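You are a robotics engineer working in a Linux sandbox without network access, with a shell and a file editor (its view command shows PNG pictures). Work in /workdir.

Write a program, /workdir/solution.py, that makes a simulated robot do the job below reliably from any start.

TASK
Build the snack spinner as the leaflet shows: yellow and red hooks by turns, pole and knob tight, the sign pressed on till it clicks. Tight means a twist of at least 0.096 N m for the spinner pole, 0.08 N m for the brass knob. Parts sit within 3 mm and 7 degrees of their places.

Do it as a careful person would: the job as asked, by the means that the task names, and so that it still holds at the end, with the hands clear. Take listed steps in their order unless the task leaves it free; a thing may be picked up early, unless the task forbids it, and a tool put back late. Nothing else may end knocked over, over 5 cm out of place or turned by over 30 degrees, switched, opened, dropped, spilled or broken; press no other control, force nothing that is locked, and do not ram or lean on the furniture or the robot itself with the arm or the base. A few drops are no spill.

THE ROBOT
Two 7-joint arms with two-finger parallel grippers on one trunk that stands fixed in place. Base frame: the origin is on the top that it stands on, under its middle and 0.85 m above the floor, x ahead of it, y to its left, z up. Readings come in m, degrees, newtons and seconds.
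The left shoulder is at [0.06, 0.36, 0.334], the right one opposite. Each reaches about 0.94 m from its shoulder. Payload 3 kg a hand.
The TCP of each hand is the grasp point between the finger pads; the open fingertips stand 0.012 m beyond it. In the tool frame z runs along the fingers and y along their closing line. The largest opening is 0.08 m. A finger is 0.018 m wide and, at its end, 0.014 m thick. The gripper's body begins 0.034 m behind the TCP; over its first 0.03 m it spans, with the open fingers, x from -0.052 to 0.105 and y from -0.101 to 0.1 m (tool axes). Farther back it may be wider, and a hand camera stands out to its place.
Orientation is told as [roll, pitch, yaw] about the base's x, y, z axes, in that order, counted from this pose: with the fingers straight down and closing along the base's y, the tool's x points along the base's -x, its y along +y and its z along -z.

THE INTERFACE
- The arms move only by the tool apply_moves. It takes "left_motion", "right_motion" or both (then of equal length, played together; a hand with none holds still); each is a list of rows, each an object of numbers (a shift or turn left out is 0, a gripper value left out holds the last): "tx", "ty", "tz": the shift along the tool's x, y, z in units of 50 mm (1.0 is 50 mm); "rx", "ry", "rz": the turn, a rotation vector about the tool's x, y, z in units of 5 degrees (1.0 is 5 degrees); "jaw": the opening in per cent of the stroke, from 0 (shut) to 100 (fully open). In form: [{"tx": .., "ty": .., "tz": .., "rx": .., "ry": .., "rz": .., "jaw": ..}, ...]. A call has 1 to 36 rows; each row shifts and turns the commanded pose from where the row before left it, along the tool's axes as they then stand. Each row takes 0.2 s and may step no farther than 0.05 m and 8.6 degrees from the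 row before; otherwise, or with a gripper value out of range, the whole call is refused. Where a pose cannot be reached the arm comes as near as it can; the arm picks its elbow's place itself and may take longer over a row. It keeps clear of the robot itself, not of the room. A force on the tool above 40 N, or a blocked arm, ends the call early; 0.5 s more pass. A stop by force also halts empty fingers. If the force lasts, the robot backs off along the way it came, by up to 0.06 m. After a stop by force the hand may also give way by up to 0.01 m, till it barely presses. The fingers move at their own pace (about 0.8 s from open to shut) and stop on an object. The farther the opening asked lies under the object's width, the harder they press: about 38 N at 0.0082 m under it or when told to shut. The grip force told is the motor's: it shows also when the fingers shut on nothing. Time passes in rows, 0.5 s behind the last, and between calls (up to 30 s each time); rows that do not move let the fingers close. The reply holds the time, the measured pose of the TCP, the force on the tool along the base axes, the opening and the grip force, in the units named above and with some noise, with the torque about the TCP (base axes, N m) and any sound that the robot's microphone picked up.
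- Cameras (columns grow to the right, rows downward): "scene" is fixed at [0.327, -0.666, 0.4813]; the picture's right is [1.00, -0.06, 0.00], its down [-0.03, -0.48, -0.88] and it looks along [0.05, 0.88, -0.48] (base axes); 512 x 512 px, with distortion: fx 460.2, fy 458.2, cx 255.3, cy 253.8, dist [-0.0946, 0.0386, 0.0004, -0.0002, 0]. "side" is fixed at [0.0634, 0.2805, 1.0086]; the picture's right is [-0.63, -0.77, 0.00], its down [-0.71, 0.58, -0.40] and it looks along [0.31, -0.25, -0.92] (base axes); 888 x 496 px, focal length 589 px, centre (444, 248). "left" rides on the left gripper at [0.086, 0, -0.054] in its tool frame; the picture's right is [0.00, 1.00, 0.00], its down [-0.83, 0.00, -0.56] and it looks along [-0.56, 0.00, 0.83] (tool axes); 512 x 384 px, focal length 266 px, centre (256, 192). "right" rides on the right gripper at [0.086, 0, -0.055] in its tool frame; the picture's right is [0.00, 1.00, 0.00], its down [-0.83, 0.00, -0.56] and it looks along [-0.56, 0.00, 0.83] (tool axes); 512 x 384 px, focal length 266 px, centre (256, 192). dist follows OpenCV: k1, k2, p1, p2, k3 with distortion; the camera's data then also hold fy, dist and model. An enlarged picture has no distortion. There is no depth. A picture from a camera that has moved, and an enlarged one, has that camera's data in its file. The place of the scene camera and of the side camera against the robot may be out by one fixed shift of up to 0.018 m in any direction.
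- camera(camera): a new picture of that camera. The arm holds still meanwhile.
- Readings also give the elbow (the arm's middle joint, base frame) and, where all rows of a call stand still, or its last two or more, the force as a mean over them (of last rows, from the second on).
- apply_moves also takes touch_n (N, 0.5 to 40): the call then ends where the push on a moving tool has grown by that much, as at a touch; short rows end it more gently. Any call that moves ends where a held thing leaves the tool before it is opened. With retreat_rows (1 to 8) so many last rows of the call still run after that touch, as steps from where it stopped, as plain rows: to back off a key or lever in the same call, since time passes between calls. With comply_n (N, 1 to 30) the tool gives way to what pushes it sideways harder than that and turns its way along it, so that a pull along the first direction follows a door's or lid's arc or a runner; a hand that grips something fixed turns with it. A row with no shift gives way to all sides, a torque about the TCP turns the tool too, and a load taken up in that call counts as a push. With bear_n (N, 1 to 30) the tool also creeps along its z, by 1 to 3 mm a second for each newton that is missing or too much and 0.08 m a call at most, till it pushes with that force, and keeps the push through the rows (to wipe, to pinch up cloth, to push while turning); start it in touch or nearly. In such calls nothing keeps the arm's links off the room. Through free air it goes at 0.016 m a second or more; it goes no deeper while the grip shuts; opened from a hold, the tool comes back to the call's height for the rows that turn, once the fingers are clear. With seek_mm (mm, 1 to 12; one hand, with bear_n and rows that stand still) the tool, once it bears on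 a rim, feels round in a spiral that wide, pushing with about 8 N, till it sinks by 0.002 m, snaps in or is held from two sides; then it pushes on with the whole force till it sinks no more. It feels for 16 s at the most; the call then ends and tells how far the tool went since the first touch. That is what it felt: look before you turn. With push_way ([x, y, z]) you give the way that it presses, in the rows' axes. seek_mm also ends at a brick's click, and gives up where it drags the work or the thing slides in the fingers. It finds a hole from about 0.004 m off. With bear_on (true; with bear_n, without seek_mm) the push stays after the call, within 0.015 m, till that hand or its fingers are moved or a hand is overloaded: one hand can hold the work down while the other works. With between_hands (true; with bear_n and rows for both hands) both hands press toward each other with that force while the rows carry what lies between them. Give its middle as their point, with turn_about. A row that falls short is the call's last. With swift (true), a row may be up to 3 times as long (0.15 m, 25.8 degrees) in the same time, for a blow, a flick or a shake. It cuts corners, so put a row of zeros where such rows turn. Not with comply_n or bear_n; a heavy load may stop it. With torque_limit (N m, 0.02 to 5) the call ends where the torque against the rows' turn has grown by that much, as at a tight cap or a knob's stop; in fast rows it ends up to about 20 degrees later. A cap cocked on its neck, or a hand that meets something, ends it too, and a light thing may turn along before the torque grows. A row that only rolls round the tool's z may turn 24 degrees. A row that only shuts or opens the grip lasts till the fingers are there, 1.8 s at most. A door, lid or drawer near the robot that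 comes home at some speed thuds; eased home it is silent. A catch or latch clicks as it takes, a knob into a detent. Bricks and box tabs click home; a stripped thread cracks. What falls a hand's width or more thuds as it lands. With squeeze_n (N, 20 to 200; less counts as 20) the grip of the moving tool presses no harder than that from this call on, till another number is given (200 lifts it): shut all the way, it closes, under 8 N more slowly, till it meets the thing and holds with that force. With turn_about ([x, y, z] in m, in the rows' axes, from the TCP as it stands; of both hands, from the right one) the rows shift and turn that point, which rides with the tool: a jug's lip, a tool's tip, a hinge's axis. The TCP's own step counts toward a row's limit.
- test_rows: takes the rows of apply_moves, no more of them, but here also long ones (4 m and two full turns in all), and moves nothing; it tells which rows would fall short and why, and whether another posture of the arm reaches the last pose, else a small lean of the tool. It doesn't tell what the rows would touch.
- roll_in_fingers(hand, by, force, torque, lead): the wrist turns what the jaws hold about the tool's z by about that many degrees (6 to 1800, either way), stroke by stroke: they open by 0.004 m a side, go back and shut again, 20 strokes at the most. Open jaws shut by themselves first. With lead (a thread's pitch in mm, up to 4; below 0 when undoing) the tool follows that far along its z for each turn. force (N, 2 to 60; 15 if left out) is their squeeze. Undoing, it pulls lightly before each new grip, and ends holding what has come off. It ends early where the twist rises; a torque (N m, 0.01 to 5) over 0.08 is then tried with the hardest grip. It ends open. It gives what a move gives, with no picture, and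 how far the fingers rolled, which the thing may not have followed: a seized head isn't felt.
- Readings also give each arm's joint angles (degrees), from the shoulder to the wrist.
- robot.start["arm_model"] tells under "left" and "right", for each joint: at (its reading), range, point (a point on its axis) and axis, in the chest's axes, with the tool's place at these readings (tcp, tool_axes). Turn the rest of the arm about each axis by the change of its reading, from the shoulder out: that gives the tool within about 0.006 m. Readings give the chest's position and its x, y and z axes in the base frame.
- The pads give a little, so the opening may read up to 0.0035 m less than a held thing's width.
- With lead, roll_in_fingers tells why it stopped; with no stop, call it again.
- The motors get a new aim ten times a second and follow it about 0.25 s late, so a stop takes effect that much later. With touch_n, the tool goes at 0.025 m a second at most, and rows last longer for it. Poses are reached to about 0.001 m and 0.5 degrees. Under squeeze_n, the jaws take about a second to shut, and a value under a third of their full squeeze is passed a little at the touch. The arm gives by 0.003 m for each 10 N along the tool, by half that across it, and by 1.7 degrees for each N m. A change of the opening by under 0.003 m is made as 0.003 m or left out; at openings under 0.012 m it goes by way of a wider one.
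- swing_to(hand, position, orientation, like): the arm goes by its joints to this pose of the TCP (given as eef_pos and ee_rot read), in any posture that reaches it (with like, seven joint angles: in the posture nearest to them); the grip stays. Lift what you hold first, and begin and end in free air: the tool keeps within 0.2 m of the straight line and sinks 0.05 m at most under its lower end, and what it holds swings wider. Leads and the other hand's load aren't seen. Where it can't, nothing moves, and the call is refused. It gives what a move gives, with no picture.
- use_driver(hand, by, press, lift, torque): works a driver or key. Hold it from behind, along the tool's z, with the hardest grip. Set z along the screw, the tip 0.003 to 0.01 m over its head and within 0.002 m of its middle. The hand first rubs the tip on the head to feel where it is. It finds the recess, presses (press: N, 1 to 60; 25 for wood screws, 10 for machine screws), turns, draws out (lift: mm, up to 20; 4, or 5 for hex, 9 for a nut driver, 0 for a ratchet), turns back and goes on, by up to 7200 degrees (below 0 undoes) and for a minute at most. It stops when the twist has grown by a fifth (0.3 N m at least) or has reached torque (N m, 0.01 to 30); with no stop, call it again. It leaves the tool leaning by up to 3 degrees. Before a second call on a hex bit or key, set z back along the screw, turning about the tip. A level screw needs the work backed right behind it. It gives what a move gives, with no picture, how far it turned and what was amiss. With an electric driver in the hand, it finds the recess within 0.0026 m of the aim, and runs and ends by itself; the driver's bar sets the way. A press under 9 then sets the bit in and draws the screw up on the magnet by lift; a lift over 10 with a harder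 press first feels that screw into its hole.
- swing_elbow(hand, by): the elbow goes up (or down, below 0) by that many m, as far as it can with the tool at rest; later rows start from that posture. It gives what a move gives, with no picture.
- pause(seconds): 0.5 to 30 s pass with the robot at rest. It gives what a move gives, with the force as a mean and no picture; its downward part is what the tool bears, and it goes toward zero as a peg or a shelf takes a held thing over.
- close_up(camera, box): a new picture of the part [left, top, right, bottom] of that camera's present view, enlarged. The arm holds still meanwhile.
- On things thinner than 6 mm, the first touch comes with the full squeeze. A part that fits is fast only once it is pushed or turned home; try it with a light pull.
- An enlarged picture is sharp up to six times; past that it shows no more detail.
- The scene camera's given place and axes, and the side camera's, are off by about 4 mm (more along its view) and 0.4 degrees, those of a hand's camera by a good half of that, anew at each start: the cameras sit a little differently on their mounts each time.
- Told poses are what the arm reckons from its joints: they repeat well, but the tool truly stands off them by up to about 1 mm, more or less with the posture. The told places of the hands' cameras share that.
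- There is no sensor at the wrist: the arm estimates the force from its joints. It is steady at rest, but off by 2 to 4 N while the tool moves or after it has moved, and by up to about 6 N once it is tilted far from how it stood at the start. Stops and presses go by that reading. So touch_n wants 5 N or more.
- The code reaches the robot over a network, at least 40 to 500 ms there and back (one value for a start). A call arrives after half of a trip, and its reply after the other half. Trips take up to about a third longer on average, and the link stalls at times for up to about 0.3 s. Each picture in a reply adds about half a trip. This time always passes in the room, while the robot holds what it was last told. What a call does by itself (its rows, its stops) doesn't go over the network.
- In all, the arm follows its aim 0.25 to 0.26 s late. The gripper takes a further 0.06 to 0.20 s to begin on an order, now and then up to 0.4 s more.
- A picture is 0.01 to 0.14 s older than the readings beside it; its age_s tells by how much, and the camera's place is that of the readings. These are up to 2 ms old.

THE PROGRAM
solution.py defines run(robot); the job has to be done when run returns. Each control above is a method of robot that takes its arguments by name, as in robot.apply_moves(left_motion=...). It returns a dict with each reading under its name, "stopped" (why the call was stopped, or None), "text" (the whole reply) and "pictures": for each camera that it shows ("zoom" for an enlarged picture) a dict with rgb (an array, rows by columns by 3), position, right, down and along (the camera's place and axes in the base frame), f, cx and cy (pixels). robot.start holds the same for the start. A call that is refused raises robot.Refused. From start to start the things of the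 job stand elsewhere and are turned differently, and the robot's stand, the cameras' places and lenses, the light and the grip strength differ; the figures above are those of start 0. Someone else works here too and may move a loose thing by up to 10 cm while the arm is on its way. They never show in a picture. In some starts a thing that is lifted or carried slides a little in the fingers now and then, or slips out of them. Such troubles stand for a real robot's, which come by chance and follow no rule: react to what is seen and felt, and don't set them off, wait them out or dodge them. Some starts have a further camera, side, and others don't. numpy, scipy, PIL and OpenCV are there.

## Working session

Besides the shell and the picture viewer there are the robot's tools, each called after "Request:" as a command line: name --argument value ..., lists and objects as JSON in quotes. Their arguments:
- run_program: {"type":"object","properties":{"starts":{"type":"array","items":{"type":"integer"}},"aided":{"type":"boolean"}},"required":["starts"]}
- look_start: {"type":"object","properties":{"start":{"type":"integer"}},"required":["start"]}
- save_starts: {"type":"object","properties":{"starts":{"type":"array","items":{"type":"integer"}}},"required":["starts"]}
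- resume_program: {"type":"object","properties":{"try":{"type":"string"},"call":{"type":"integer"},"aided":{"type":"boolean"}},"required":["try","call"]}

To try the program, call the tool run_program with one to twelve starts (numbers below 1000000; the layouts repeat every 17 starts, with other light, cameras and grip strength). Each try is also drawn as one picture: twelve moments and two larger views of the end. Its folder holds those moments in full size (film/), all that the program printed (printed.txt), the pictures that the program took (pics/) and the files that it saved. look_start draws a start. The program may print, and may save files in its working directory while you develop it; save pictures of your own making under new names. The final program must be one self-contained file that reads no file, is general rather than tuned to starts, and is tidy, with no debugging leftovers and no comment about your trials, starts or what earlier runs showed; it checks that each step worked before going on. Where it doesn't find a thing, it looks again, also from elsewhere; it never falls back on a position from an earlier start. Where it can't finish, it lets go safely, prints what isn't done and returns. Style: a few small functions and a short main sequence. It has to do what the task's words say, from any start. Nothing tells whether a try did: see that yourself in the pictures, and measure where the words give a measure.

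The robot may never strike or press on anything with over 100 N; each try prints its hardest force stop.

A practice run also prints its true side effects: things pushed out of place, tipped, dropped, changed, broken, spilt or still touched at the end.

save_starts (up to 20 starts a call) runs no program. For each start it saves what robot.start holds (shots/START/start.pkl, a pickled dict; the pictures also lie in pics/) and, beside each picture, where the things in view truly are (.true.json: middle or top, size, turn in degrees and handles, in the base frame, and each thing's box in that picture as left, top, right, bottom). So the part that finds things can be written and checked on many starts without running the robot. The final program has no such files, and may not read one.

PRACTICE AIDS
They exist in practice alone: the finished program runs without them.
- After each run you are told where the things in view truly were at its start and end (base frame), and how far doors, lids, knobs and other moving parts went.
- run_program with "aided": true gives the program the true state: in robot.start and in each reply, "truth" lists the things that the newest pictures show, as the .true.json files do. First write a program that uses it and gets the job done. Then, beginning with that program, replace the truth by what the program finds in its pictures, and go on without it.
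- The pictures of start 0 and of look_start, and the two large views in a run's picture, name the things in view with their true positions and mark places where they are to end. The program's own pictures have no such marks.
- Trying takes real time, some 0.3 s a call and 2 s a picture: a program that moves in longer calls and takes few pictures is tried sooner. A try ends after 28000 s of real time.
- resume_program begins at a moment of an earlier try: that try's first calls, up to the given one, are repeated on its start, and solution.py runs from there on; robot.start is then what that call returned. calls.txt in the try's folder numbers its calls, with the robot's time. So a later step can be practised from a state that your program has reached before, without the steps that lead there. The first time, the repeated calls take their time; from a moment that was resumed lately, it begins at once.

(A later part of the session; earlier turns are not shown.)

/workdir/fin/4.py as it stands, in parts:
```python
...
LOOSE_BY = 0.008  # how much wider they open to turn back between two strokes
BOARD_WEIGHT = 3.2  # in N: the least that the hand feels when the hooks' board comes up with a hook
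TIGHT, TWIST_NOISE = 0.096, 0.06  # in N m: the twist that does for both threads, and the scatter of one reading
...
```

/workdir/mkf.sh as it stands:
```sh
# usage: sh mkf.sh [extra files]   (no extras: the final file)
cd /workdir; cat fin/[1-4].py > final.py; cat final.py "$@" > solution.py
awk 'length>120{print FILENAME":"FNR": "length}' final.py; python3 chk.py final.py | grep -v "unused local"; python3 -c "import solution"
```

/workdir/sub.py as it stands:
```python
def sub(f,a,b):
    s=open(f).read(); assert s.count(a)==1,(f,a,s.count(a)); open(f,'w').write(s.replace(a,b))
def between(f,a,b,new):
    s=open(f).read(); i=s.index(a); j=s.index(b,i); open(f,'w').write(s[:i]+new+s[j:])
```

```bash
cd /workdir && for f in runs/0[678]*/log.txt; do w=$(grep "weigh" $f | awk '{printf "%s ", $2}'); [ -n "$w" ] && echo "$(dirname $f | cut -d/ -f2) $w"; done | head -60; grep -n -A6 "weigh" wrap.py | head -20
```

```text
068_start101 2.2 -1.0 -0.0 -0.3 -1.3 1.3 
068_start102 -0.3 0.9 1.6 1.0 0.1 1.3 
068_start103 -0.6 -1.0 0.3 -0.7 1.0 1.4 
069_start104 0.3 1.6 1.0 1.1 1.4 -0.0 
069_start105 0.7 0.2 0.1 1.6 2.0 0.2 
069_start106 -2.2 -1.1 1.6 0.4 0.5 0.9 
069_start107 1.3 0.5 0.6 0.5 1.3 0.4 
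069_start108 0.2 -0.5 -0.2 2.5 2.1 0.4 
069_start109 -2.3 0.8 1.1 1.1 -0.7 -0.4 
069_start110 1.8 0.2 1.1 1.9 1.3 0.4 
069_start111 0.3 1.0 1.2 1.7 1.8 2.3 
069_start112 -0.7 -0.2 -0.9 -0.4 0.5 -1.4 
071_start113 1.3 1.1 1.1 -0.1 1.1 1.5 
071_start114 -0.0 -0.8 -2.3 -0.0 -0.7 0.3 
071_start115 3.0 -1.9 -0.1 0.9 -0.9 0.6 
071_start116 2.0 1.5 1.2 0.4 0.6 0.4 
071_start117 1.3 0.5 1.6 2.1 0.7 1.0 
071_start118 0.5 0.8 -0.6 1.4 0.6 0.3 
071_start119 2.0 -0.0 1.2 0.2 1.6 -0.3 
071_start120 1.5 2.1 1.8 3.1 1.7 1.1 
071_start132 1.6 -0.9 
071_start137 -2.0 -0.1 -0.9 -0.3 0.7 0.2 
072_start113 0.5 
072_start132 2.6 1.8 2.9 
073_start104 0.3 -0.3 1.0 0.5 1.6 0.3 1.5 
073_start105 0.3 -0.6 1.4 0.2 2.2 6.8 0.7 -0.6 
073_start106 -0.3 0.9 1.2 -0.5 1.4 0.5 
073_start107 -0.1 -0.6 -0.1 -0.9 -0.4 -0.3 
073_start109 0.3 -0.1 -0.1 -2.7 -2.4 -0.6 1.1 
073_start111 -1.9 1.7 2.8 0.5 1.5 1.4 
073_start112 -0.0 -0.6 0.9 0.5 -1.0 
073_start113 1.1 -0.2 1.7 2.8 0.9 
073_start116 2.0 1.9 1.1 0.7 -0.3 0.8 -0.1 
073_start132 1.8 0.6 1.4 1.5 1.1 -0.3 7.0 -0.0 
074_start200 1.6 -0.8 
074_start201 -0.3 -0.8 0.2 -0.4 1.1 0.1 
074_start202 1.0 
074_start203 1.0 0.3 1.6 0.9 -0.2 1.3 
074_start205 0.4 1.8 1.5 1.7 1.6 -0.5 3.5 3.0 1.5 
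074_start206 1.5 
074_start208 1.3 -0.6 1.1 0.1 0.3 0.6 
074_start209 -0.0 
074_start210 0.1 0.5 
074_start211 0.7 0.5 -0.1 
081_start206 0.7 -0.3 0.6 0.4 0.8 0.6 
081_start310 1.0 1.3 2.0 0.5 2.2 0.3 
081_start311 2.2 1.5 1.1 0.4 0.8 0.9 
081_start312 -0.1 -0.0 0.9 1.0 -0.9 0.8 
081_start313 1.4 1.3 0.8 0.8 2.9 1.1 
081_start314 0.1 -1.1 0.1 -1.6 -1.1 0.1 
081_start315 2.3 -0.9 -0.0 -0.9 0.4 1.6 
081_start316 0.6 -0.3 -0.6 0.4 0.3 0.4 
081_start317 2.3 3.9 3.3 2.9 3.3 2.8 2.1 3.3 3.1 2.1 
081_start318 0.9 2.4 2.0 2.1 1.5 2.2 
82:_weigh = Arm.weigh
83-def _w(s):
84:    w = _weigh(s); debug('  weigh', float(w)); return w
85:Arm.weigh = _w
```

```bash
cd /workdir && python3 - <<'EOF'
from sub import *
sub('fin/4.py', 'BOARD_WEIGHT = 3.2', 'BOARD_WEIGHT = 4.4')
EOF
sed -n '110,$p' fin/1.py; sh mkf.sh; grep -n -i "start [0-9]\|trial\|earlier\|debug\|open(\|pickle\|truth\|TODO" solution.py
```

```text
    for at, half, _ in solids:
        long, radius = half.argmax(), np.sort(half)[1]
        reach = half[long] - radius
        for s in np.linspace(-reach, reach, int(2 * reach / 0.02) + 2):
            balls.append((*(at[:3, 3] + s * at[:3, long]), radius))
    return balls


def moved_balls(T, balls):
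    balls = np.asarray(balls, float)
    centres = carry(T, balls[:, :3])
    return np.concatenate([centres, np.broadcast_to(balls[:, 3:], centres.shape[:-1] + (1,))], -1)


def ball_gap(a, b):
    """The least gap between two sets of balls."""
    squares = (a[..., :, None, :3] ** 2).sum(-1) + (b[..., None, :, :3] ** 2).sum(-1)
    squares = squares - 2 * a[..., :3] @ np.swapaxes(b[..., :3], -1, -2)
    return (np.sqrt(abs(squares)) - a[..., :, None, 3] - b[..., None, :, 3]).min((-1, -2))


def gaps_to(balls, solids):
    """The gap between a set of balls and each of the solids."""
    at, half, is_round = map(np.array, zip(*solids))
    back, half, centres = (a.astype(np.float32) for a in (inv(at), half, balls[..., :3]))
    x, y, z = (abs(centres @ back[:, k, :3].T + back[:, k, 3]) for k in (X, Y, Z))
    sides = [p - h for p, h in zip((np.where(is_round, np.hypot(x, y), x), y, z), half.T)]
    sides[Y] = np.where(is_round, sides[X], sides[Y])
    x, y, z = (np.maximum(side, 0) for side in sides)
    outside = np.sqrt(x * x + y * y * ~is_round + z * z)
    return (outside + np.minimum(np.maximum.reduce(sides), 0) - balls[..., 3:]).min(-2)


def crowding(gaps, wanted):
    """A cost for gaps that are narrower than wanted; it is prohibitive where there is no gap."""
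    return (np.maximum(0, 1 - gaps / wanted) ** 2).sum(-1) + 99 * (gaps.min(-1) <= 0)


def passage(points, eye, solid, growth):
    """Where the ways from the points to the eye enter and leave a solid, as shares of their length."""
    at, half, is_round = solid
    half = half + growth
    p = (points - at[:3, 3]) @ at[:3, :3]
    d = (eye - points) @ at[:3, :3] + 1e-12
    low, high = np.sort([(-half - p) / d, (half - p) / d], 0)
    enter, leave = np.maximum(low.max(1), 0), np.minimum(high.min(1), 1)
    if is_round:
        a, b = (d[:, :2] ** 2).sum(1), (p[:, :2] * d[:, :2]).sum(1)
        root = np.sqrt(np.maximum(b * b - a * ((p[:, :2] ** 2).sum(1) - half[0] ** 2), 0))
        enter, leave = np.maximum(enter, (-b - root) / a), np.minimum(leave, (-b + root) / a)
    return enter, leave


def hidden(points, eye, solids):
    """Which points lie behind one of the solids, seen from the eye."""
    behind = np.zeros(len(points), bool)
    for solid in solids:
        behind |= np.less(*passage(points, eye, solid, -0.0001))
    return behind


def line(a, b, spacing):
    """Points along a straight edge, each followed by the edge's direction."""
    a, b = np.array(a, float), np.array(b, float)
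    count = int(norm(b - a) / spacing)
    return np.c_[a + np.outer((np.arange(count) + 0.5) / max(count, 1), b - a), np.tile(unit(b - a), (count, 1))]


def edges_of(solid, eye, spacing):
    """Points on the rims, corners and outline of a solid, each followed by its edge's direction."""
    at, half, is_round = solid
    if is_round:
        radius, _, height = half
        a = np.linspace(0, 2 * np.pi, int(2 * np.pi * radius / spacing) + 6, endpoint=False)
        edges = [np.c_[radius * np.cos(a), radius * np.sin(a), z + 0 * a, -np.sin(a), np.cos(a), 0 * a]
                 for z in {-height, height}]
        x, y, _ = carry(inv(at), [eye])[0]
        for side in (-1, 1) if np.hypot(x, y) > radius else ():
            b = np.arctan2(y, x) + side * np.arccos(radius / np.hypot(x, y))
            edges.append(line(*[(radius * np.cos(b), radius * np.sin(b), z) for z in (-height, height)], spacing))
    else:
        corners = sorted(set(itertools.product(*zip(-half, half))))
        edges = [line(a, b, spacing) for a, b in itertools.combinations(corners, 2)
                 if np.count_nonzero(np.subtract(a, b)) == 1]
    edges = np.concatenate(edges)
    return np.c_[carry(at, edges[:, :3]), edges[:, 3:] @ at[:3, :3].T]


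class Shape:
    """The form of a part: its solids, and the holes and marks on them."""

    def __init__(self, solids, holes=()):
        self.solids, self.holes = list(solids), list(holes)
        body = self.solids or self.holes
        corners = np.concatenate([carry(at, [half, -half]) for at, half, _ in body])
        self.low, self.high = corners.min(0), corners.max(0)
        self.middle, self.radius = (self.low + self.high) / 2, (self.high - self.low).max() / 2
        self.points = np.concatenate([edges_of(solid, np.zeros(3), self.radius / 10)[:, :3] for solid in body])

    def moved(self, T):
        return Shape(placed(T, self.solids), placed(T, self.holes))

    def extent(self, T):
        """The middle of the part at that pose, and a radius that takes it in with room to spare."""
        return carry(T, [self.middle])[0], self.radius + 0.012

    def exposed(self, T, view, screens):
        """How well the view can show the part: 1 if all of it is in the picture and little behind the screens."""
        points = carry(T, self.points)
        free = np.mean(~hidden(points, view.eye[:3, 3], view.screens + screens))
        return np.mean(view.shows(points)) * min(1, free / 0.7)

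    def outline(self, T, view, screens=()):
        """Points on the edges that the view shows, each followed by its edge's direction, in the part's frame."""
        eye = carry(inv(T), [view.eye[:3, 3]])[0]
        spacing = max(0.0003, 5 * norm(eye - self.middle) / view.f)
        edges = [edges_of(solid, eye, spacing) for solid in self.solids]
        exits = [edge[:, :3] for edge in edges]
        for hole in self.holes:
            edges.append(edges_of(hole, eye, spacing))
            inside = edges[-1][:, :3]
            exits.append(inside + passage(inside, eye, hole, 0.00001)[1][:, None] * (eye - inside))
        edges, exits = np.concatenate(edges), np.concatenate(exits)
        covered = hidden(exits, eye, self.solids + placed(inv(T), view.screens + list(screens)))
        return edges[view.shows(carry(T, edges[:, :3])) & ~covered]


# ---------------------------------------------------------------- pictures

NUDGES = np.array([pose(v[:3], v[3:]) for v in np.eye(6) * 1e-6])  # for the slopes of a fit


def told_eye(picture):
    """The pose of a picture's camera: x to the right, y down and z ahead."""
    eye = shift(*picture["position"])
    eye[:3, :3] = Rotation.from_matrix(np.transpose([picture[k] for k in ("right", "down", "along")])).as_matrix()
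    return eye


class View:
    """A picture, the pose of the camera that took it, and the robot's own solids that screen things from it."""

    def __init__(self, picture, eye, screens):
        self.picture, self.rgb = picture, picture["rgb"]
        self.eye, self.screens, self.blurred = eye, screens, {}
        self.f, self.centre = picture["f"], np.array([picture["cx"], picture["cy"]]) - 0.5
        self.size = np.array(self.rgb.shape[1::-1])

    def project(self, points):
        p = (points - self.eye[:3, 3]) @ self.eye[:3, :3]
        return self.centre + self.f * p[..., :2] / np.maximum(p[..., 2:], 1e-4)

    def shows(self, points):
        pixels = self.project(points)
        return ((pixels > 4) & (pixels < self.size - 4)).all(-1)

    def trace(self, T, edges):
        """Where the edges of a part at that pose lie in the picture, and their normals there."""
        pixels = self.project(carry(T, edges[:, :3]))
        along = unit(self.project(carry(T, edges[:, :3] + 1e-4 * edges[:, 3:])) - pixels)
        return pixels, along[..., ::-1] * [1, -1]

    def rays(self, pixels):
        flat = (np.asarray(pixels, float) - self.centre) / self.f
        return unit(np.concatenate([flat, np.ones(flat.shape[:-1] + (1,))], -1)) @ self.eye[:3, :3].T

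    def on_table(self, pixels):
        rays = self.rays(pixels)
        return self.eye[:3, 3] - rays * self.eye[Z, 3] / np.minimum(rays[..., 2:], -1e-3)

    def sample(self, pixels, blur):
        """The blurred colours at these pixels, on a scale that evens out the grain."""
        if blur not in self.blurred:
            self.blurred[blur] = cv2.GaussianBlur(np.sqrt(self.rgb.astype(np.float32) + 8) * 16, (0, 0), blur)
        columns, rows = np.moveaxis(pixels.astype(np.float32), -1, 0)
        return cv2.remap(self.blurred[blur], columns, rows, cv2.INTER_LINEAR, borderMode=cv2.BORDER_REPLICATE)

    def coloured(self, hues, saturation=0.3):
        """The pixels with a hue in that range, once the colour cast is taken out."""
        rgb = cv2.GaussianBlur(self.rgb.astype(np.float32), (0, 0), 1) + 4
        hsv = cv2.cvtColor(rgb / np.median(rgb / rgb.mean(-1, keepdims=True), (0, 1)), cv2.COLOR_RGB2HSV)
        return ((hsv[..., 0] - hues[0]) % 360 < hues[1] - hues[0]) & (hsv[..., 1] > saturation)


def rarity(normals):
    """Weights under which the short ends of a long part count as much as its sides."""
    return np.minimum(1, 25 / ((normals @ normals.T) ** 16).sum(1))


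def find_edges(view, pixels, normals, reach):
    """For each pixel the offset along its normal to the likeliest edge, and how clear that edge is (0 to 1)."""
    steps = np.arange(-reach - 2, reach + 3) * 1.0
    along = normals[:, ::-1] * [1, -1]
    spots = pixels[:, None] + steps[:, None] * normals[:, None]
    profiles = [view.sample(spots + s * along[:, None], 0.9 if reach < 8 else 1.4) for s in (-2, 0, 2)]
    slope = norm(sum(profile[:, 2:] - profile[:, :-2] for profile in profiles), axis=-1) / 6
    askew = norm(profiles[2] - profiles[0], axis=-1)[:, 2:-2] / 4
    left, middle, right = slope[:, :-2], slope[:, 1:-1], slope[:, 2:]
    clear = middle ** 2 / (middle ** 2 + (1.5 * askew) ** 2 + 2.5 ** 2) * (middle >= left) * (middle >= right)
    best = (clear * middle ** 0.25 * np.exp(-(steps[2:-2] / reach) ** 2)).argmax(1)
    pick = np.arange(len(best)), best
    offset = steps[2:-2][best] + 0.5 * (left - right)[pick] / np.minimum((left - 2 * middle + right)[pick], -1e-6)
    return offset, clear[pick]


def matches(shape, T, view, screens, reach):
    """A row for each point of the outline: its gap to an edge, how clear that is, its weight and its six slopes."""
    edges = shape.outline(T, view, screens)
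    if len(edges) == 0:
        return np.zeros((0, 9))
    pixels, normals = view.trace(T, edges)
    slopes = ((view.project(carry(T @ NUDGES, edges[:, :3])) - pixels) * normals).sum(-1).T / 1e-6
    return np.column_stack([*find_edges(view, pixels, normals, reach), rarity(normals), slopes])


def fit(shape, T, views, play, screens=(), prior=None):
    """Refine a part's pose until its edges lie on those in the views.

    play holds how far the part may be from its prior pose: along and about its own x, y and z.
    The result is the pose and its quality: the share of the edges that were found there.
    """
    prior = T if prior is None else prior
    weight = 1 / np.r_[play[:3], np.radians(play[3:])] ** 2
    for reach in (8, 5, 3, 2, 2):
        rows = np.concatenate([matches(shape, T, view, screens, reach) for view in views])
        if len(rows) < 15:
            return T, 0.0
        (gaps, clears, shares), slopes = rows[:, :3].T, rows[:, 3:]
        away = inv(prior) @ T
        away, step = np.r_[away[:3, 3], rotvec_of(away)], np.zeros(6)
        for scale in reach * np.array([1, 0.6, 0.4, 0.3]):
            trusted = slopes.T * (0.3 * shares * clears / (1 + ((gaps - slopes @ step) / scale) ** 2) ** 2)
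            step = np.linalg.solve(trusted @ slopes + np.diag(weight), trusted @ gaps - weight * away)
        T = T @ pose(step[:3], step[3:])
    return T, (clears * np.exp(-(gaps - slopes @ step) ** 2 / 3)) @ shares / (shares.sum() + 10)


def support(shape, T, views, poses, blur, screens=()):
    """For each of the poses, all near T, how much contrast there is along the part's edges."""
    score = np.zeros(len(poses))
    for view in views:
        edges = shape.outline(T, view, screens)
        if len(edges) == 0:
            continue
        shares = np.cumsum(rarity(view.trace(T, edges)[1]))
        pixels, normals = view.trace(poses, edges[np.unique(np.searchsorted(shares, np.linspace(0, shares[-1], 80)))])
        across, along = (norm(view.sample(pixels + way, blur) - view.sample(pixels - way, blur), axis=-1)
                         for way in (blur * normals, blur * normals[..., ::-1] * [1, -1]))
        score += (across ** 2 / (across ** 2 + (2 * along) ** 2 + 10 ** 2)).sum(1) / (pixels.shape[1] + 5)
    return score


def likeliest(poses, scores, count, marks, apart):
    """The best few of the poses, such that some of the marks lie that far apart between any two."""
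    poses, best = poses[np.argsort(-scores)[:3000]], []
    while len(poses) and len(best) < count:
        best.append(poses[0])
        poses = poses[norm(carry(poses, marks) - carry(poses[0], marks), axis=-1).max(1) > apart]
    return best


def fits(shape, guesses, views, moves, play, screens=()):
    """Fit the part from the first guess and from the likeliest of the poses that moves() gives round each guess."""
    poses = [moves(T) for T in guesses]
    scores = [support(shape, T, views, near, 4, screens) for T, near in zip(guesses, poses)]
    pixel = norm(views[0].eye[:3, 3] - carry(guesses[0], [shape.middle])) / views[0].f
    seeds = likeliest(np.concatenate(poses), np.concatenate(scores), 6, [shape.low, shape.high], 12 * pixel)
    return [fit(shape, T, views, play, screens) for T in guesses[:1] + seeds]


def best_fit(shape, guess, views, poses, play, screens=()):
    """The pose near the guess that fits best, and its quality."""
    def merit(found):
        away = inv(guess) @ found[0]
        return found[1] - 0.03 * np.log1p((np.r_[away[:3, 3], np.degrees(rotvec_of(away))] / play) ** 2).sum()

    return max(fits(shape, [guess], views, lambda _: poses, play, screens), key=merit)
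[(19, 'scan'), (19, 'take'), (20, 'fit'), (20, 'line_up'), (21, '__init__'), (21, 'postures'), (22, 'hand_over'), (25, 'route')]
```

Request:
run_program --starts '[319,320,321,322,323,324,325,326,327,328,329,330]'

```text
start 319: the program ran to its end; ended at 1473 s after 1032 calls; force stops 0; side effects: none; picture: runs/082_start319/film.png
truly, at the start (base frame, m): spinner foot middle [0.354, 0.152, 0.018], turned 176.0 degrees; bearing ring middle [0.484, -0.209, 0.004], turned 55.0 degrees; spinner hub middle [0.377, -0.067, 0.021], turned 171.0 degrees; yellow hook middle [0.245, 0.354, 0.023], turned -90.0 degrees; yellow hook middle [0.285, 0.354, 0.023], turned -90.0 degrees; red hook middle [0.325, 0.354, 0.023], turned -90.0 degrees; red hook middle [0.365, 0.354, 0.023], turned -90.0 degrees; yellow hook middle [0.405, 0.354, 0.023], turned -90.0 degrees; red hook middle [0.445, 0.354, 0.023], turned -90.0 degrees; spinner pole middle [0.375, -0.185, 0.106], turned -90.0 degrees; brass knob middle [0.155, -0.126, 0.013], turned -2.0 degrees; snack sign middle [0.435, -0.14, 0.042], turned -90.0 degrees; spinner leaflet middle [0.626, 0.029, 0.133], turned -91.0 degrees; right curtain middle [0.176, 0.723, 0.359], slid to 0.6446 (shut 0.0, open 0.806); hook board middle [0.345, 0.35, 0.011], turned -90.0 degrees; pole board middle [0.345, -0.14, 0.011], turned -90.0 degrees
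truly, at the end (base frame, m): spinner foot middle [0.354, 0.152, 0.018], turned 176.0 degrees; spinner hub middle [0.354, 0.152, 0.191], turned -62.0 degrees; yellow hook middle [0.284, 0.155, 0.202], turned 178.0 degrees; yellow hook middle [0.391, 0.212, 0.202], turned 58.0 degrees; red hook middle [0.424, 0.15, 0.202], turned -2.0 degrees; red hook middle [0.321, 0.214, 0.202], turned 118.0 degrees; yellow hook middle [0.387, 0.091, 0.202], turned -62.0 degrees; red hook middle [0.317, 0.093, 0.202], turned -122.0 degrees; spinner pole middle [0.354, 0.152, 0.118], turned -90.0 degrees; brass knob middle [0.354, 0.152, 0.224], turned 90.0 degrees; snack sign middle [0.354, 0.152, 0.266], turned -61.0 degrees; crown cap middle [0.392, -0.351, 0.273], turned -76.0 degrees; crown cap middle [0.421, -0.485, 0.273], turned -98.0 degrees; crown cap middle [0.49, -0.343, 0.273], turned -52.0 degrees; crown cap middle [0.513, -0.463, 0.273], turned -112.0 degrees
truly, parts that move: right curtain slides from 0 (shut) to 806 (open) mm: 644.6 at the start, 644.6 to 644.6 on the way, 644.6 at the end; ring pull turns from 0 (shut) to 85 (open) degrees: -0 at the start, -0 to -0 on the way, -0 at the end
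The spinner is built.

start 320: the program ran to its end; ended at 1460 s after 958 calls; force stops 0; side effects: none; picture: runs/082_start320/film.png
truly, at the start (base frame, m): spinner foot middle [0.301, 0.099, 0.018], turned 58.0 degrees; bearing ring middle [0.217, -0.138, 0.014], turned -66.0 degrees; spinner hub middle [0.365, -0.168, 0.021], turned 15.0 degrees; yellow hook middle [0.245, 0.354, 0.023], turned -90.0 degrees; yellow hook middle [0.285, 0.354, 0.023], turned -90.0 degrees; red hook middle [0.325, 0.354, 0.023], turned -90.0 degrees; red hook middle [0.365, 0.354, 0.023], turned -90.0 degrees; yellow hook middle [0.405, 0.354, 0.023], turned -90.0 degrees; red hook middle [0.445, 0.354, 0.023], turned -90.0 degrees; spinner pole middle [0.365, -0.229, 0.106], turned -86.0 degrees; brass knob middle [0.213, -0.2, 0.023], turned -131.0 degrees; snack sign middle [0.422, -0.18, 0.042], turned -86.0 degrees; spinner leaflet middle [0.593, 0.127, 0.133], turned -92.0 degrees; hook board middle [0.345, 0.35, 0.011], turned -90.0 degrees; right curtain middle [0.176, 0.723, 0.359], slid to 0.6446 (shut 0.0, open 0.806); bean packet middle [0.18, 0.59, 0.06], turned -90.0 degrees
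truly, at the end (base frame, m): spinner foot middle [0.301, 0.099, 0.018], turned 58.0 degrees; bearing ring middle [0.301, 0.099, 0.176], turned -148.0 degrees; spinner hub middle [0.301, 0.099, 0.191], turned 117.0 degrees; yellow hook middle [0.27, 0.161, 0.202], turned 117.0 degrees; yellow hook middle [0.371, 0.094, 0.202], turned -3.0 degrees; red hook middle [0.333, 0.036, 0.202], turned -63.0 degrees; red hook middle [0.339, 0.157, 0.202], turned 57.0 degrees; yellow hook middle [0.263, 0.04, 0.202], turned -123.0 degrees; red hook middle [0.231, 0.102, 0.202], turned 177.0 degrees; spinner pole middle [0.301, 0.099, 0.118], turned 64.0 degrees; brass knob middle [0.301, 0.099, 0.224], turned -70.0 degrees; snack sign middle [0.301, 0.099, 0.266], turned -3.0 degrees; crown cap middle [0.392, -0.351, 0.273], turned -76.0 degrees; crown cap middle [0.421, -0.485, 0.273], turned -98.0 degrees; crown cap middle [0.49, -0.343, 0.273], turned -52.0 degrees; crown cap middle [0.513, -0.463, 0.273], turned -112.0 degrees
truly, parts that move: right curtain slides from 0 (shut) to 806 (open) mm: 644.6 at the start, 644.6 to 644.6 on the way, 644.6 at the end; ring pull turns from 0 (shut) to 85 (open) degrees: -0 at the start, -0 to -0 on the way, -0 at the end
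The spinner is built.

start 321: the program ran to its end; ended at 1467 s after 1032 calls; force stops 0; side effects: none; picture: runs/082_start321/film.png
truly, at the start (base frame, m): spinner foot middle [0.301, 0.13, 0.018], turned -178.0 degrees; bearing ring middle [0.464, -0.165, 0.01], turned -122.0 degrees; spinner hub middle [0.357, -0.055, 0.017], turned -41.0 degrees; yellow hook middle [0.258, 0.363, 0.023], turned -92.0 degrees; yellow hook middle [0.298, 0.361, 0.023], turned -92.0 degrees; red hook middle [0.338, 0.36, 0.023], turned -92.0 degrees; red hook middle [0.378, 0.359, 0.023], turned -92.0 degrees; yellow hook middle [0.418, 0.357, 0.023], turned -92.0 degrees; red hook middle [0.458, 0.356, 0.023], turned -92.0 degrees; spinner pole middle [0.361, -0.192, 0.106], turned -93.0 degrees; brass knob middle [0.163, -0.01, 0.013], turned -44.0 degrees; snack sign middle [0.424, -0.15, 0.042], turned -93.0 degrees; spinner leaflet middle [0.627, 0.13, 0.133], turned -86.0 degrees; hook board middle [0.358, 0.355, 0.011], turned -92.0 degrees; right curtain middle [0.175, 0.723, 0.359], slid to 0.6446 (shut 0.0, open 0.806); bean packet middle [0.18, 0.59, 0.06], turned -90.0 degrees
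truly, at the end (base frame, m): spinner foot middle [0.301, 0.13, 0.018], turned -178.0 degrees; spinner hub middle [0.302, 0.131, 0.191], turned 120.0 degrees; yellow hook middle [0.267, 0.191, 0.202], turned 120.0 degrees; yellow hook middle [0.372, 0.13, 0.202], turned 0.0 degrees; red hook middle [0.337, 0.07, 0.202], turned -60.0 degrees; red hook middle [0.337, 0.191, 0.202], turned 60.0 degrees; yellow hook middle [0.267, 0.07, 0.202], turned -120.0 degrees; red hook middle [0.232, 0.131, 0.202], turned 180.0 degrees; spinner pole middle [0.301, 0.13, 0.118], turned 87.0 degrees; brass knob middle [0.301, 0.13, 0.224], turned 1.0 degrees; snack sign middle [0.301, 0.13, 0.266], turned -60.0 degrees; crown cap middle [0.392, -0.351, 0.273], turned -76.0 degrees; crown cap middle [0.421, -0.485, 0.273], turned -98.0 degrees; crown cap middle [0.49, -0.343, 0.273], turned -52.0 degrees; crown cap middle [0.513, -0.463, 0.273], turned -112.0 degrees
truly, parts that move: right curtain slides from 0 (shut) to 806 (open) mm: 644.6 at the start, 644.6 to 644.6 on the way, 644.6 at the end; ring pull turns from 0 (shut) to 85 (open) degrees: -0 at the start, -0 to -0 on the way, -0 at the end
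The spinner is built.

start 322: the program ran to its end; ended at 1719 s after 1007 calls; force stops 0; side effects: none; picture: runs/082_start322/film.png
truly, at the start (base frame, m): spinner foot middle [0.254, 0.105, 0.018], turned 8.0 degrees; bearing ring middle [0.223, -0.149, 0.014], turned 147.0 degrees; spinner hub middle [0.307, -0.098, 0.021], turned 14.0 degrees; yellow hook middle [0.245, 0.356, 0.023], turned -93.0 degrees; yellow hook middle [0.285, 0.354, 0.023], turned -93.0 degrees; red hook middle [0.325, 0.351, 0.023], turned -93.0 degrees; red hook middle [0.365, 0.349, 0.023], turned -93.0 degrees; yellow hook middle [0.405, 0.346, 0.023], turned -93.0 degrees; red hook middle [0.445, 0.344, 0.023], turned -93.0 degrees; spinner pole middle [0.362, -0.205, 0.106], turned -89.0 degrees; brass knob middle [0.287, -0.203, 0.023], turned -110.0 degrees; snack sign middle [0.421, -0.16, 0.042], turned -89.0 degrees; spinner leaflet middle [0.613, 0.071, 0.133], turned -83.0 degrees; hook board middle [0.345, 0.346, 0.011], turned -93.0 degrees; bean packet middle [0.18, 0.59, 0.06], turned -90.0 degrees; right curtain middle [0.176, 0.723, 0.359], slid to 0.6446 (shut 0.0, open 0.806)
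truly, at the end (base frame, m): spinner foot middle [0.251, 0.105, 0.018], turned 6.0 degrees; bearing ring middle [0.25, 0.105, 0.176], turned 76.0 degrees; spinner hub middle [0.251, 0.105, 0.191], turned -92.0 degrees; yellow hook middle [0.189, 0.072, 0.202], turned -152.0 degrees; yellow hook middle [0.253, 0.175, 0.202], turned 88.0 degrees; red hook middle [0.249, 0.035, 0.202], turned -92.0 degrees; red hook middle [0.191, 0.142, 0.202], turned 148.0 degrees; yellow hook middle [0.311, 0.068, 0.202], turned -32.0 degrees; red hook middle [0.313, 0.138, 0.202], turned 28.0 degrees; spinner pole middle [0.251, 0.105, 0.118], turned -62.0 degrees; brass knob middle [0.251, 0.105, 0.224], turned -6.0 degrees; snack sign middle [0.251, 0.105, 0.266], turned 28.0 degrees; crown cap middle [0.392, -0.351, 0.273], turned -76.0 degrees; crown cap middle [0.49, -0.343, 0.273], turned -52.0 degrees; crown cap middle [0.513, -0.463, 0.273], turned -112.0 degrees
truly, parts that move: right curtain slides from 0 (shut) to 806 (open) mm: 644.6 at the start, 644.6 to 644.6 on the way, 644.6 at the end; ring pull turns from 0 (shut) to 85 (open) degrees: -0 at the start, -0 to -0 on the way, -0 at the end
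The spinner is built.

start 323: the program ran to its end; ended at 1663 s after 1052 calls; force stops 0; side effects: none; picture: runs/082_start323/film.png
truly, at the start (base frame, m): spinner foot middle [0.313, 0.119, 0.018], turned -63.0 degrees; bearing ring middle [0.206, -0.225, 0.004], turned 179.0 degrees; spinner hub middle [0.375, -0.047, 0.019], turned -83.0 degrees; yellow hook middle [0.245, 0.354, 0.023], turned -90.0 degrees; yellow hook middle [0.285, 0.354, 0.023], turned -90.0 degrees; red hook middle [0.325, 0.354, 0.023], turned -90.0 degrees; red hook middle [0.365, 0.354, 0.023], turned -90.0 degrees; yellow hook middle [0.405, 0.354, 0.023], turned -90.0 degrees; red hook middle [0.445, 0.354, 0.023], turned -90.0 degrees; spinner pole middle [0.392, -0.176, 0.106], turned -88.0 degrees; brass knob middle [0.23, 0.065, 0.013], turned 87.0 degrees; snack sign middle [0.45, -0.128, 0.042], turned -88.0 degrees; spinner leaflet middle [0.613, 0.038, 0.133], turned -94.0 degrees; right curtain middle [0.176, 0.723, 0.359], slid to 0.6446 (shut 0.0, open 0.806); hook board middle [0.345, 0.35, 0.011], turned -90.0 degrees; bean packet middle [0.18, 0.59, 0.06], turned -90.0 degrees
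truly, at the end (base frame, m): spinner foot middle [0.314, 0.119, 0.018], turned -63.0 degrees; bearing ring middle [0.313, 0.12, 0.176], turned 158.0 degrees; spinner hub middle [0.314, 0.12, 0.191], turned -16.0 degrees; yellow hook middle [0.331, 0.052, 0.202], turned -76.0 degrees; yellow hook middle [0.364, 0.169, 0.202], turned 44.0 degrees; red hook middle [0.381, 0.101, 0.202], turned -16.0 degrees; red hook middle [0.296, 0.188, 0.202], turned 104.0 degrees; yellow hook middle [0.246, 0.139, 0.202], turned 164.0 degrees; red hook middle [0.264, 0.07, 0.202], turned -136.0 degrees; spinner pole middle [0.314, 0.119, 0.118], turned -12.0 degrees; brass knob middle [0.314, 0.119, 0.224], turned 178.0 degrees; snack sign middle [0.314, 0.119, 0.266], turned 44.0 degrees; crown cap middle [0.392, -0.351, 0.273], turned -76.0 degrees; crown cap middle [0.421, -0.485, 0.273], turned -98.0 degrees; crown cap middle [0.49, -0.343, 0.273], turned -52.0 degrees; crown cap middle [0.513, -0.463, 0.273], turned -112.0 degrees
truly, parts that move: right curtain slides from 0 (shut) to 806 (open) mm: 644.6 at the start, 644.6 to 644.6 on the way, 644.6 at the end; ring pull turns from 0 (shut) to 85 (open) degrees: -0 at the start, -0 to -0 on the way, -0 at the end
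The spinner is built.

start 324: the program ran to its end; ended at 1513 s after 1022 calls; force stops 0; side effects: none; picture: runs/082_start324/film.png
truly, at the start (base frame, m): spinner foot middle [0.318, 0.19, 0.018], turned -133.0 degrees; bearing ring middle [0.436, -0.129, 0.004], turned 89.0 degrees; spinner hub middle [0.354, -0.007, 0.021], turned -93.0 degrees; yellow hook middle [0.242, 0.452, 0.023], turned -89.0 degrees; yellow hook middle [0.282, 0.452, 0.023], turned -89.0 degrees; red hook middle [0.322, 0.453, 0.023], turned -89.0 degrees; red hook middle [0.362, 0.453, 0.023], turned -89.0 degrees; yellow hook middle [0.402, 0.454, 0.023], turned -89.0 degrees; red hook middle [0.442, 0.454, 0.023], turned -89.0 degrees; spinner pole middle [0.381, -0.078, 0.106], turned -93.0 degrees; brass knob middle [0.292, -0.096, 0.023], turned -43.0 degrees; snack sign middle [0.443, -0.036, 0.042], turned -93.0 degrees; hook board middle [0.342, 0.449, 0.011], turned -89.0 degrees; spinner leaflet middle [0.638, 0.128, 0.133], turned -90.0 degrees; bean packet middle [0.18, 0.69, 0.06], turned -90.0 degrees; crown cap middle [0.49, -0.243, 0.273], turned -52.0 degrees
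truly, at the end (base frame, m): spinner foot middle [0.318, 0.19, 0.018], turned -133.0 degrees; bearing ring middle [0.318, 0.19, 0.176], turned -147.0 degrees; spinner hub middle [0.318, 0.19, 0.191], turned 127.0 degrees; yellow hook middle [0.345, 0.254, 0.202], turned 67.0 degrees; yellow hook middle [0.248, 0.181, 0.202], turned -173.0 degrees; red hook middle [0.388, 0.198, 0.202], turned 7.0 degrees; red hook middle [0.276, 0.246, 0.202], turned 127.0 degrees; yellow hook middle [0.36, 0.134, 0.202], turned -53.0 degrees; red hook middle [0.291, 0.125, 0.202], turned -113.0 degrees; spinner pole middle [0.318, 0.19, 0.118], turned -18.0 degrees; brass knob middle [0.318, 0.19, 0.224], turned -16.0 degrees; snack sign middle [0.318, 0.19, 0.266], turned -53.0 degrees; crown cap middle [0.421, -0.385, 0.273], turned -98.0 degrees; crown cap middle [0.392, -0.251, 0.273], turned -76.0 degrees; crown cap middle [0.513, -0.363, 0.273], turned -112.0 degrees; crown cap middle [0.49, -0.243, 0.273], turned -52.0 degrees
truly, parts that move: ring pull turns from 0 (shut) to 85 (open) degrees: -0 at the start, -0 to -0 on the way, -0 at the end; ring pull turns from 0 (shut) to 85 (open) degrees: -0 at the start, -0 to -0 on the way, -0 at the end; ring pull turns from 0 (shut) to 85 (open) degrees: -0 at the start, -0 to -0 on the way, -0 at the end; right curtain slides from 0 (shut) to 806 (open) mm: 644.6 at the start, 644.6 to 644.6 on the way, 644.6 at the end
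Trouble at the bearing ring: something is in the way at the bearing ring.
The spinner is built.

start 325: the program ran to its end; ended at 1552 s after 1137 calls; force stops 0; side effects: none; picture: runs/082_start325/film.png
truly, at the start (base frame, m): spinner foot middle [0.275, 0.154, 0.018], turned 177.0 degrees; bearing ring middle [0.293, -0.091, 0.009], turned 74.0 degrees; spinner hub middle [0.393, -0.091, 0.019], turned 65.0 degrees; yellow hook middle [0.245, 0.354, 0.023], turned -90.0 degrees; yellow hook middle [0.285, 0.354, 0.023], turned -90.0 degrees; red hook middle [0.325, 0.354, 0.023], turned -90.0 degrees; red hook middle [0.365, 0.354, 0.023], turned -90.0 degrees; yellow hook middle [0.405, 0.354, 0.023], turned -90.0 degrees; red hook middle [0.445, 0.354, 0.023], turned -90.0 degrees; spinner pole middle [0.401, -0.218, 0.106], turned -87.0 degrees; brass knob middle [0.307, -0.162, 0.023], turned 85.0 degrees; snack sign middle [0.459, -0.17, 0.042], turned -87.0 degrees; spinner leaflet middle [0.613, 0.164, 0.133], turned -88.0 degrees; hook board middle [0.345, 0.35, 0.011], turned -90.0 degrees; right curtain middle [0.176, 0.723, 0.359], slid to 0.6446 (shut 0.0, open 0.806); bean packet middle [0.18, 0.59, 0.06], turned -90.0 degrees
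truly, at the end (base frame, m): spinner foot middle [0.275, 0.154, 0.018], turned 177.0 degrees; bearing ring middle [0.275, 0.154, 0.176], turned 20.0 degrees; spinner hub middle [0.275, 0.154, 0.191], turned -16.0 degrees; yellow hook middle [0.325, 0.203, 0.202], turned 44.0 degrees; yellow hook middle [0.207, 0.173, 0.202], turned 164.0 degrees; red hook middle [0.342, 0.135, 0.202], turned -16.0 degrees; red hook middle [0.258, 0.222, 0.202], turned 104.0 degrees; yellow hook middle [0.292, 0.086, 0.202], turned -76.0 degrees; red hook middle [0.225, 0.105, 0.202], turned -136.0 degrees; spinner pole middle [0.275, 0.154, 0.118], turned 123.0 degrees; brass knob middle [0.275, 0.154, 0.224], turned -23.0 degrees; snack sign middle [0.275, 0.154, 0.266], turned -135.0 degrees; crown cap middle [0.392, -0.351, 0.273], turned -76.0 degrees; crown cap middle [0.421, -0.485, 0.273], turned -98.0 degrees; crown cap middle [0.49, -0.343, 0.273], turned -52.0 degrees; crown cap middle [0.513, -0.463, 0.273], turned -112.0 degrees
truly, parts that move: right curtain slides from 0 (shut) to 806 (open) mm: 644.6 at the start, 644.6 to 644.6 on the way, 644.6 at the end; ring pull turns from 0 (shut) to 85 (open) degrees: -0 at the start, -0 to -0 on the way, -0 at the end
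The spinner is built.

start 326: the program ran to its end; ended at 1365 s after 979 calls; force stops 0; side effects: none; picture: runs/082_start326/film.png
truly, at the start (base frame, m): spinner foot middle [0.274, 0.104, 0.018], turned -131.0 degrees; bearing ring middle [0.259, -0.153, 0.014], turned 135.0 degrees; spinner hub middle [0.356, -0.095, 0.021], turned -87.0 degrees; yellow hook middle [0.245, 0.354, 0.023], turned -90.0 degrees; yellow hook middle [0.285, 0.354, 0.023], turned -90.0 degrees; red hook middle [0.325, 0.354, 0.023], turned -90.0 degrees; red hook middle [0.365, 0.354, 0.023], turned -90.0 degrees; yellow hook middle [0.405, 0.354, 0.023], turned -90.0 degrees; red hook middle [0.445, 0.354, 0.023], turned -90.0 degrees; spinner pole middle [0.389, -0.163, 0.106], turned -87.0 degrees; brass knob middle [0.325, -0.174, 0.023], turned 39.0 degrees; snack sign middle [0.447, -0.116, 0.042], turned -87.0 degrees; spinner leaflet middle [0.62, 0.066, 0.133], turned -88.0 degrees; right curtain middle [0.176, 0.723, 0.359], slid to 0.6446 (shut 0.0, open 0.806); crown cap middle [0.49, -0.343, 0.273], turned -52.0 degrees; hook board middle [0.345, 0.35, 0.011], turned -90.0 degrees
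truly, at the end (base frame, m): spinner foot middle [0.273, 0.104, 0.018], turned -132.0 degrees; spinner hub middle [0.273, 0.103, 0.191], turned 47.0 degrees; yellow hook middle [0.204, 0.119, 0.202], turned 167.0 degrees; yellow hook middle [0.321, 0.155, 0.202], turned 47.0 degrees; red hook middle [0.341, 0.088, 0.202], turned -13.0 degrees; red hook middle [0.252, 0.17, 0.202], turned 107.0 degrees; yellow hook middle [0.294, 0.036, 0.202], turned -73.0 degrees; red hook middle [0.225, 0.052, 0.202], turned -133.0 degrees; spinner pole middle [0.273, 0.104, 0.118], turned 18.0 degrees; brass knob middle [0.273, 0.104, 0.224], turned -6.0 degrees; snack sign middle [0.273, 0.104, 0.266], turned -13.0 degrees; crown cap middle [0.392, -0.351, 0.273], turned -76.0 degrees; crown cap middle [0.421, -0.485, 0.273], turned -98.0 degrees; crown cap middle [0.49, -0.343, 0.273], turned -52.0 degrees; crown cap middle [0.513, -0.463, 0.273], turned -112.0 degrees
truly, parts that move: right curtain slides from 0 (shut) to 806 (open) mm: 644.6 at the start, 644.6 to 644.6 on the way, 644.6 at the end; ring pull turns from 0 (shut) to 85 (open) degrees: -0 at the start, -0 to -0 on the way, -0 at the end
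The spinner is built.

start 327: the program ran to its end; ended at 1247 s after 900 calls; force stops 0; side effects: none; picture: runs/082_start327/film.png
truly, at the start (base frame, m): spinner foot middle [0.362, 0.116, 0.018], turned -107.0 degrees; bearing ring middle [0.221, -0.169, 0.014], turned -156.0 degrees; spinner hub middle [0.203, -0.088, 0.017], turned 90.0 degrees; yellow hook middle [0.256, 0.337, 0.023], turned -78.0 degrees; yellow hook middle [0.295, 0.345, 0.023], turned -78.0 degrees; red hook middle [0.334, 0.354, 0.023], turned -78.0 degrees; red hook middle [0.373, 0.362, 0.023], turned -78.0 degrees; yellow hook middle [0.413, 0.371, 0.023], turned -78.0 degrees; red hook middle [0.452, 0.379, 0.023], turned -78.0 degrees; spinner pole middle [0.375, -0.185, 0.106], turned -90.0 degrees; brass knob middle [0.289, -0.17, 0.023], turned 116.0 degrees; snack sign middle [0.435, -0.14, 0.042], turned -90.0 degrees; spinner leaflet middle [0.626, 0.098, 0.133], turned -90.0 degrees; hook board middle [0.355, 0.354, 0.011], turned -78.0 degrees; right curtain middle [0.176, 0.723, 0.359], slid to 0.6446 (shut 0.0, open 0.806); bean packet middle [0.18, 0.59, 0.06], turned -90.0 degrees
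truly, at the end (base frame, m): spinner foot middle [0.362, 0.116, 0.018], turned -107.0 degrees; bearing ring middle [0.363, 0.116, 0.176], turned -48.0 degrees; spinner hub middle [0.362, 0.115, 0.191], turned -90.0 degrees; yellow hook middle [0.423, 0.08, 0.202], turned -30.0 degrees; yellow hook middle [0.302, 0.081, 0.202], turned -150.0 degrees; red hook middle [0.362, 0.045, 0.202], turned -90.0 degrees; red hook middle [0.423, 0.15, 0.202], turned 30.0 degrees; yellow hook middle [0.363, 0.185, 0.202], turned 90.0 degrees; red hook middle [0.302, 0.151, 0.202], turned 150.0 degrees; spinner pole middle [0.362, 0.116, 0.118], turned -45.0 degrees; brass knob middle [0.362, 0.116, 0.224], turned -90.0 degrees; snack sign middle [0.362, 0.116, 0.266], turned -150.0 degrees; crown cap middle [0.392, -0.351, 0.273], turned -76.0 degrees; crown cap middle [0.49, -0.343, 0.273], turned -52.0 degrees; crown cap middle [0.513, -0.463, 0.273], turned -112.0 degrees
truly, parts that move: right curtain slides from 0 (shut) to 806 (open) mm: 644.6 at the start, 644.6 to 644.6 on the way, 644.6 at the end; ring pull turns from 0 (shut) to 85 (open) degrees: -0 at the start, -0 to -0 on the way, -0 at the end; ring pull turns from 0 (shut) to 85 (open) degrees: -0 at the start, -0 to -0 on the way, -0 at the end; ring pull turns from 0 (shut) to 85 (open) degrees: -0 at the start, -0 to -0 on the way, -0 at the end
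The spinner is built.

start 328: the program ran to its end; ended at 1467 s after 1045 calls; force stops 0; side effects: none; picture: runs/082_start328/film.png
truly, at the start (base frame, m): spinner foot middle [0.273, 0.144, 0.018], turned 2.0 degrees; bearing ring middle [0.222, -0.131, 0.014], turned -147.0 degrees; spinner hub middle [0.326, -0.095, 0.019], turned 64.0 degrees; yellow hook middle [0.25, 0.355, 0.023], turned -90.0 degrees; yellow hook middle [0.29, 0.356, 0.023], turned -90.0 degrees; red hook middle [0.33, 0.356, 0.023], turned -90.0 degrees; red hook middle [0.37, 0.356, 0.023], turned -90.0 degrees; yellow hook middle [0.41, 0.356, 0.023], turned -90.0 degrees; red hook middle [0.45, 0.356, 0.023], turned -90.0 degrees; spinner pole middle [0.372, -0.218, 0.106], turned -85.0 degrees; brass knob middle [0.092, -0.206, 0.013], turned -12.0 degrees; snack sign middle [0.428, -0.168, 0.042], turned -85.0 degrees; spinner leaflet middle [0.628, 0.091, 0.133], turned -90.0 degrees; hook board middle [0.35, 0.352, 0.011], turned -90.0 degrees; right curtain middle [0.176, 0.723, 0.359], slid to 0.6446 (shut 0.0, open 0.806); crown cap middle [0.49, -0.343, 0.273], turned -52.0 degrees
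truly, at the end (base frame, m): spinner foot middle [0.273, 0.144, 0.018], turned 2.0 degrees; bearing ring middle [0.272, 0.144, 0.176], turned -75.0 degrees; spinner hub middle [0.273, 0.144, 0.191], turned -117.0 degrees; yellow hook middle [0.203, 0.141, 0.202], turned -177.0 degrees; yellow hook middle [0.305, 0.207, 0.202], turned 63.0 degrees; red hook middle [0.343, 0.148, 0.202], turned 3.0 degrees; red hook middle [0.234, 0.203, 0.202], turned 123.0 degrees; yellow hook middle [0.311, 0.086, 0.202], turned -57.0 degrees; red hook middle [0.241, 0.082, 0.202], turned -117.0 degrees; spinner pole middle [0.273, 0.144, 0.118], turned 96.0 degrees; brass knob middle [0.273, 0.144, 0.224], turned 50.0 degrees; snack sign middle [0.273, 0.144, 0.266], turned -57.0 degrees; crown cap middle [0.392, -0.351, 0.273], turned -76.0 degrees; crown cap middle [0.421, -0.485, 0.273], turned -98.0 degrees; crown cap middle [0.49, -0.343, 0.273], turned -52.0 degrees; crown cap middle [0.513, -0.463, 0.273], turned -112.0 degrees
truly, parts that move: right curtain slides from 0 (shut) to 806 (open) mm: 644.6 at the start, 644.6 to 644.6 on the way, 644.6 at the end; ring pull turns from 0 (shut) to 85 (open) degrees: -0 at the start, -0 to -0 on the way, -0 at the end
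The spinner is built.

start 329: the program ran to its end; ended at 1520 s after 959 calls; force stops 0; side effects: none; picture: runs/082_start329/film.png
truly, at the start (base frame, m): spinner foot middle [0.325, 0.11, 0.018], turned -14.0 degrees; bearing ring middle [0.233, -0.132, 0.014], turned -75.0 degrees; spinner hub middle [0.321, -0.07, 0.02], turned 97.0 degrees; yellow hook middle [0.25, 0.372, 0.023], turned -98.0 degrees; yellow hook middle [0.289, 0.367, 0.023], turned -98.0 degrees; red hook middle [0.329, 0.361, 0.023], turned -98.0 degrees; red hook middle [0.369, 0.356, 0.023], turned -98.0 degrees; yellow hook middle [0.408, 0.35, 0.023], turned -98.0 degrees; red hook middle [0.448, 0.345, 0.023], turned -98.0 degrees; spinner pole middle [0.382, -0.195, 0.106], turned -89.0 degrees; brass knob middle [0.248, -0.218, 0.023], turned -101.0 degrees; snack sign middle [0.441, -0.148, 0.042], turned -89.0 degrees; spinner leaflet middle [0.634, 0.108, 0.133], turned -92.0 degrees; hook board middle [0.348, 0.354, 0.011], turned -98.0 degrees; pole board middle [0.351, -0.15, 0.011], turned -89.0 degrees; bean packet middle [0.18, 0.59, 0.06], turned -90.0 degrees
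truly, at the end (base frame, m): spinner foot middle [0.325, 0.11, 0.018], turned -14.0 degrees; bearing ring middle [0.325, 0.109, 0.176], turned 138.0 degrees; spinner hub middle [0.326, 0.109, 0.191], turned 48.0 degrees; yellow hook middle [0.394, 0.094, 0.202], turned -12.0 degrees; yellow hook middle [0.279, 0.057, 0.202], turned -132.0 degrees; red hook middle [0.348, 0.042, 0.202], turned -72.0 degrees; red hook middle [0.373, 0.161, 0.202], turned 48.0 degrees; yellow hook middle [0.304, 0.176, 0.202], turned 108.0 degrees; red hook middle [0.257, 0.123, 0.202], turned 168.0 degrees; spinner pole middle [0.325, 0.11, 0.118], turned 122.0 degrees; brass knob middle [0.325, 0.11, 0.224], turned -55.0 degrees; snack sign middle [0.325, 0.11, 0.266], turned -72.0 degrees; crown cap middle [0.392, -0.351, 0.273], turned -76.0 degrees; crown cap middle [0.421, -0.485, 0.273], turned -98.0 degrees; crown cap middle [0.49, -0.343, 0.273], turned -52.0 degrees; crown cap middle [0.513, -0.463, 0.273], turned -112.0 degrees
truly, parts that move: ring pull turns from 0 (shut) to 85 (open) degrees: -0 at the start, -0 to -0 on the way, -0 at the end; right curtain slides from 0 (shut) to 806 (open) mm: 644.6 at the start, 644.6 to 644.6 on the way, 644.6 at the end
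The spinner is built.

start 330: the program ran to its end; ended at 1547 s after 1025 calls; force stops 0; side effects: none; picture: runs/082_start330/film.png
truly, at the start (base frame, m): spinner foot middle [0.258, 0.218, 0.018], turned -128.0 degrees; bearing ring middle [0.42, 0.04, 0.004], turned -160.0 degrees; spinner hub middle [0.325, -0.119, 0.021], turned -16.0 degrees; yellow hook middle [0.263, 0.446, 0.023], turned -82.0 degrees; yellow hook middle [0.303, 0.451, 0.023], turned -82.0 degrees; red hook middle [0.342, 0.457, 0.023], turned -82.0 degrees; red hook middle [0.382, 0.462, 0.023], turned -82.0 degrees; yellow hook middle [0.422, 0.467, 0.023], turned -82.0 degrees; red hook middle [0.461, 0.472, 0.023], turned -82.0 degrees; spinner pole middle [0.387, -0.125, 0.106], turned -92.0 degrees; brass knob middle [0.259, -0.014, 0.023], turned 169.0 degrees; snack sign middle [0.449, -0.083, 0.042], turned -92.0 degrees; spinner leaflet middle [0.634, 0.208, 0.133], turned -88.0 degrees; hook board middle [0.363, 0.455, 0.011], turned -82.0 degrees; bean packet middle [0.18, 0.69, 0.06], turned -90.0 degrees; crown cap middle [0.49, -0.243, 0.273], turned -52.0 degrees
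truly, at the end (base frame, m): spinner foot middle [0.258, 0.218, 0.018], turned -128.0 degrees; bearing ring middle [0.257, 0.218, 0.176], turned -179.0 degrees; spinner hub middle [0.258, 0.217, 0.191], turned -31.0 degrees; yellow hook middle [0.258, 0.287, 0.202], turned 89.0 degrees; yellow hook middle [0.318, 0.181, 0.202], turned -31.0 degrees; red hook middle [0.257, 0.147, 0.202], turned -91.0 degrees; red hook middle [0.197, 0.253, 0.202], turned 149.0 degrees; yellow hook middle [0.196, 0.183, 0.202], turned -151.0 degrees; red hook middle [0.319, 0.251, 0.202], turned 29.0 degrees; spinner pole middle [0.258, 0.218, 0.118], turned -135.0 degrees; brass knob middle [0.258, 0.218, 0.224], turned -25.0 degrees; snack sign middle [0.258, 0.218, 0.266], turned -150.0 degrees; crown cap middle [0.421, -0.385, 0.273], turned -98.0 degrees; crown cap middle [0.392, -0.251, 0.273], turned -76.0 degrees; crown cap middle [0.513, -0.363, 0.273], turned -112.0 degrees; crown cap middle [0.49, -0.243, 0.273], turned -52.0 degrees
truly, parts that move: ring pull turns from 0 (shut) to 85 (open) degrees: -0 at the start, -0 to -0 on the way, -0 at the end; ring pull turns from 0 (shut) to 85 (open) degrees: -0 at the start, -0 to -0 on the way, -0 at the end; ring pull turns from 0 (shut) to 85 (open) degrees: -0 at the start, -0 to -0 on the way, -0 at the end; right curtain slides from 0 (shut) to 806 (open) mm: 644.6 at the start, 644.6 to 644.6 on the way, 644.6 at the end
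The spinner is built.
```

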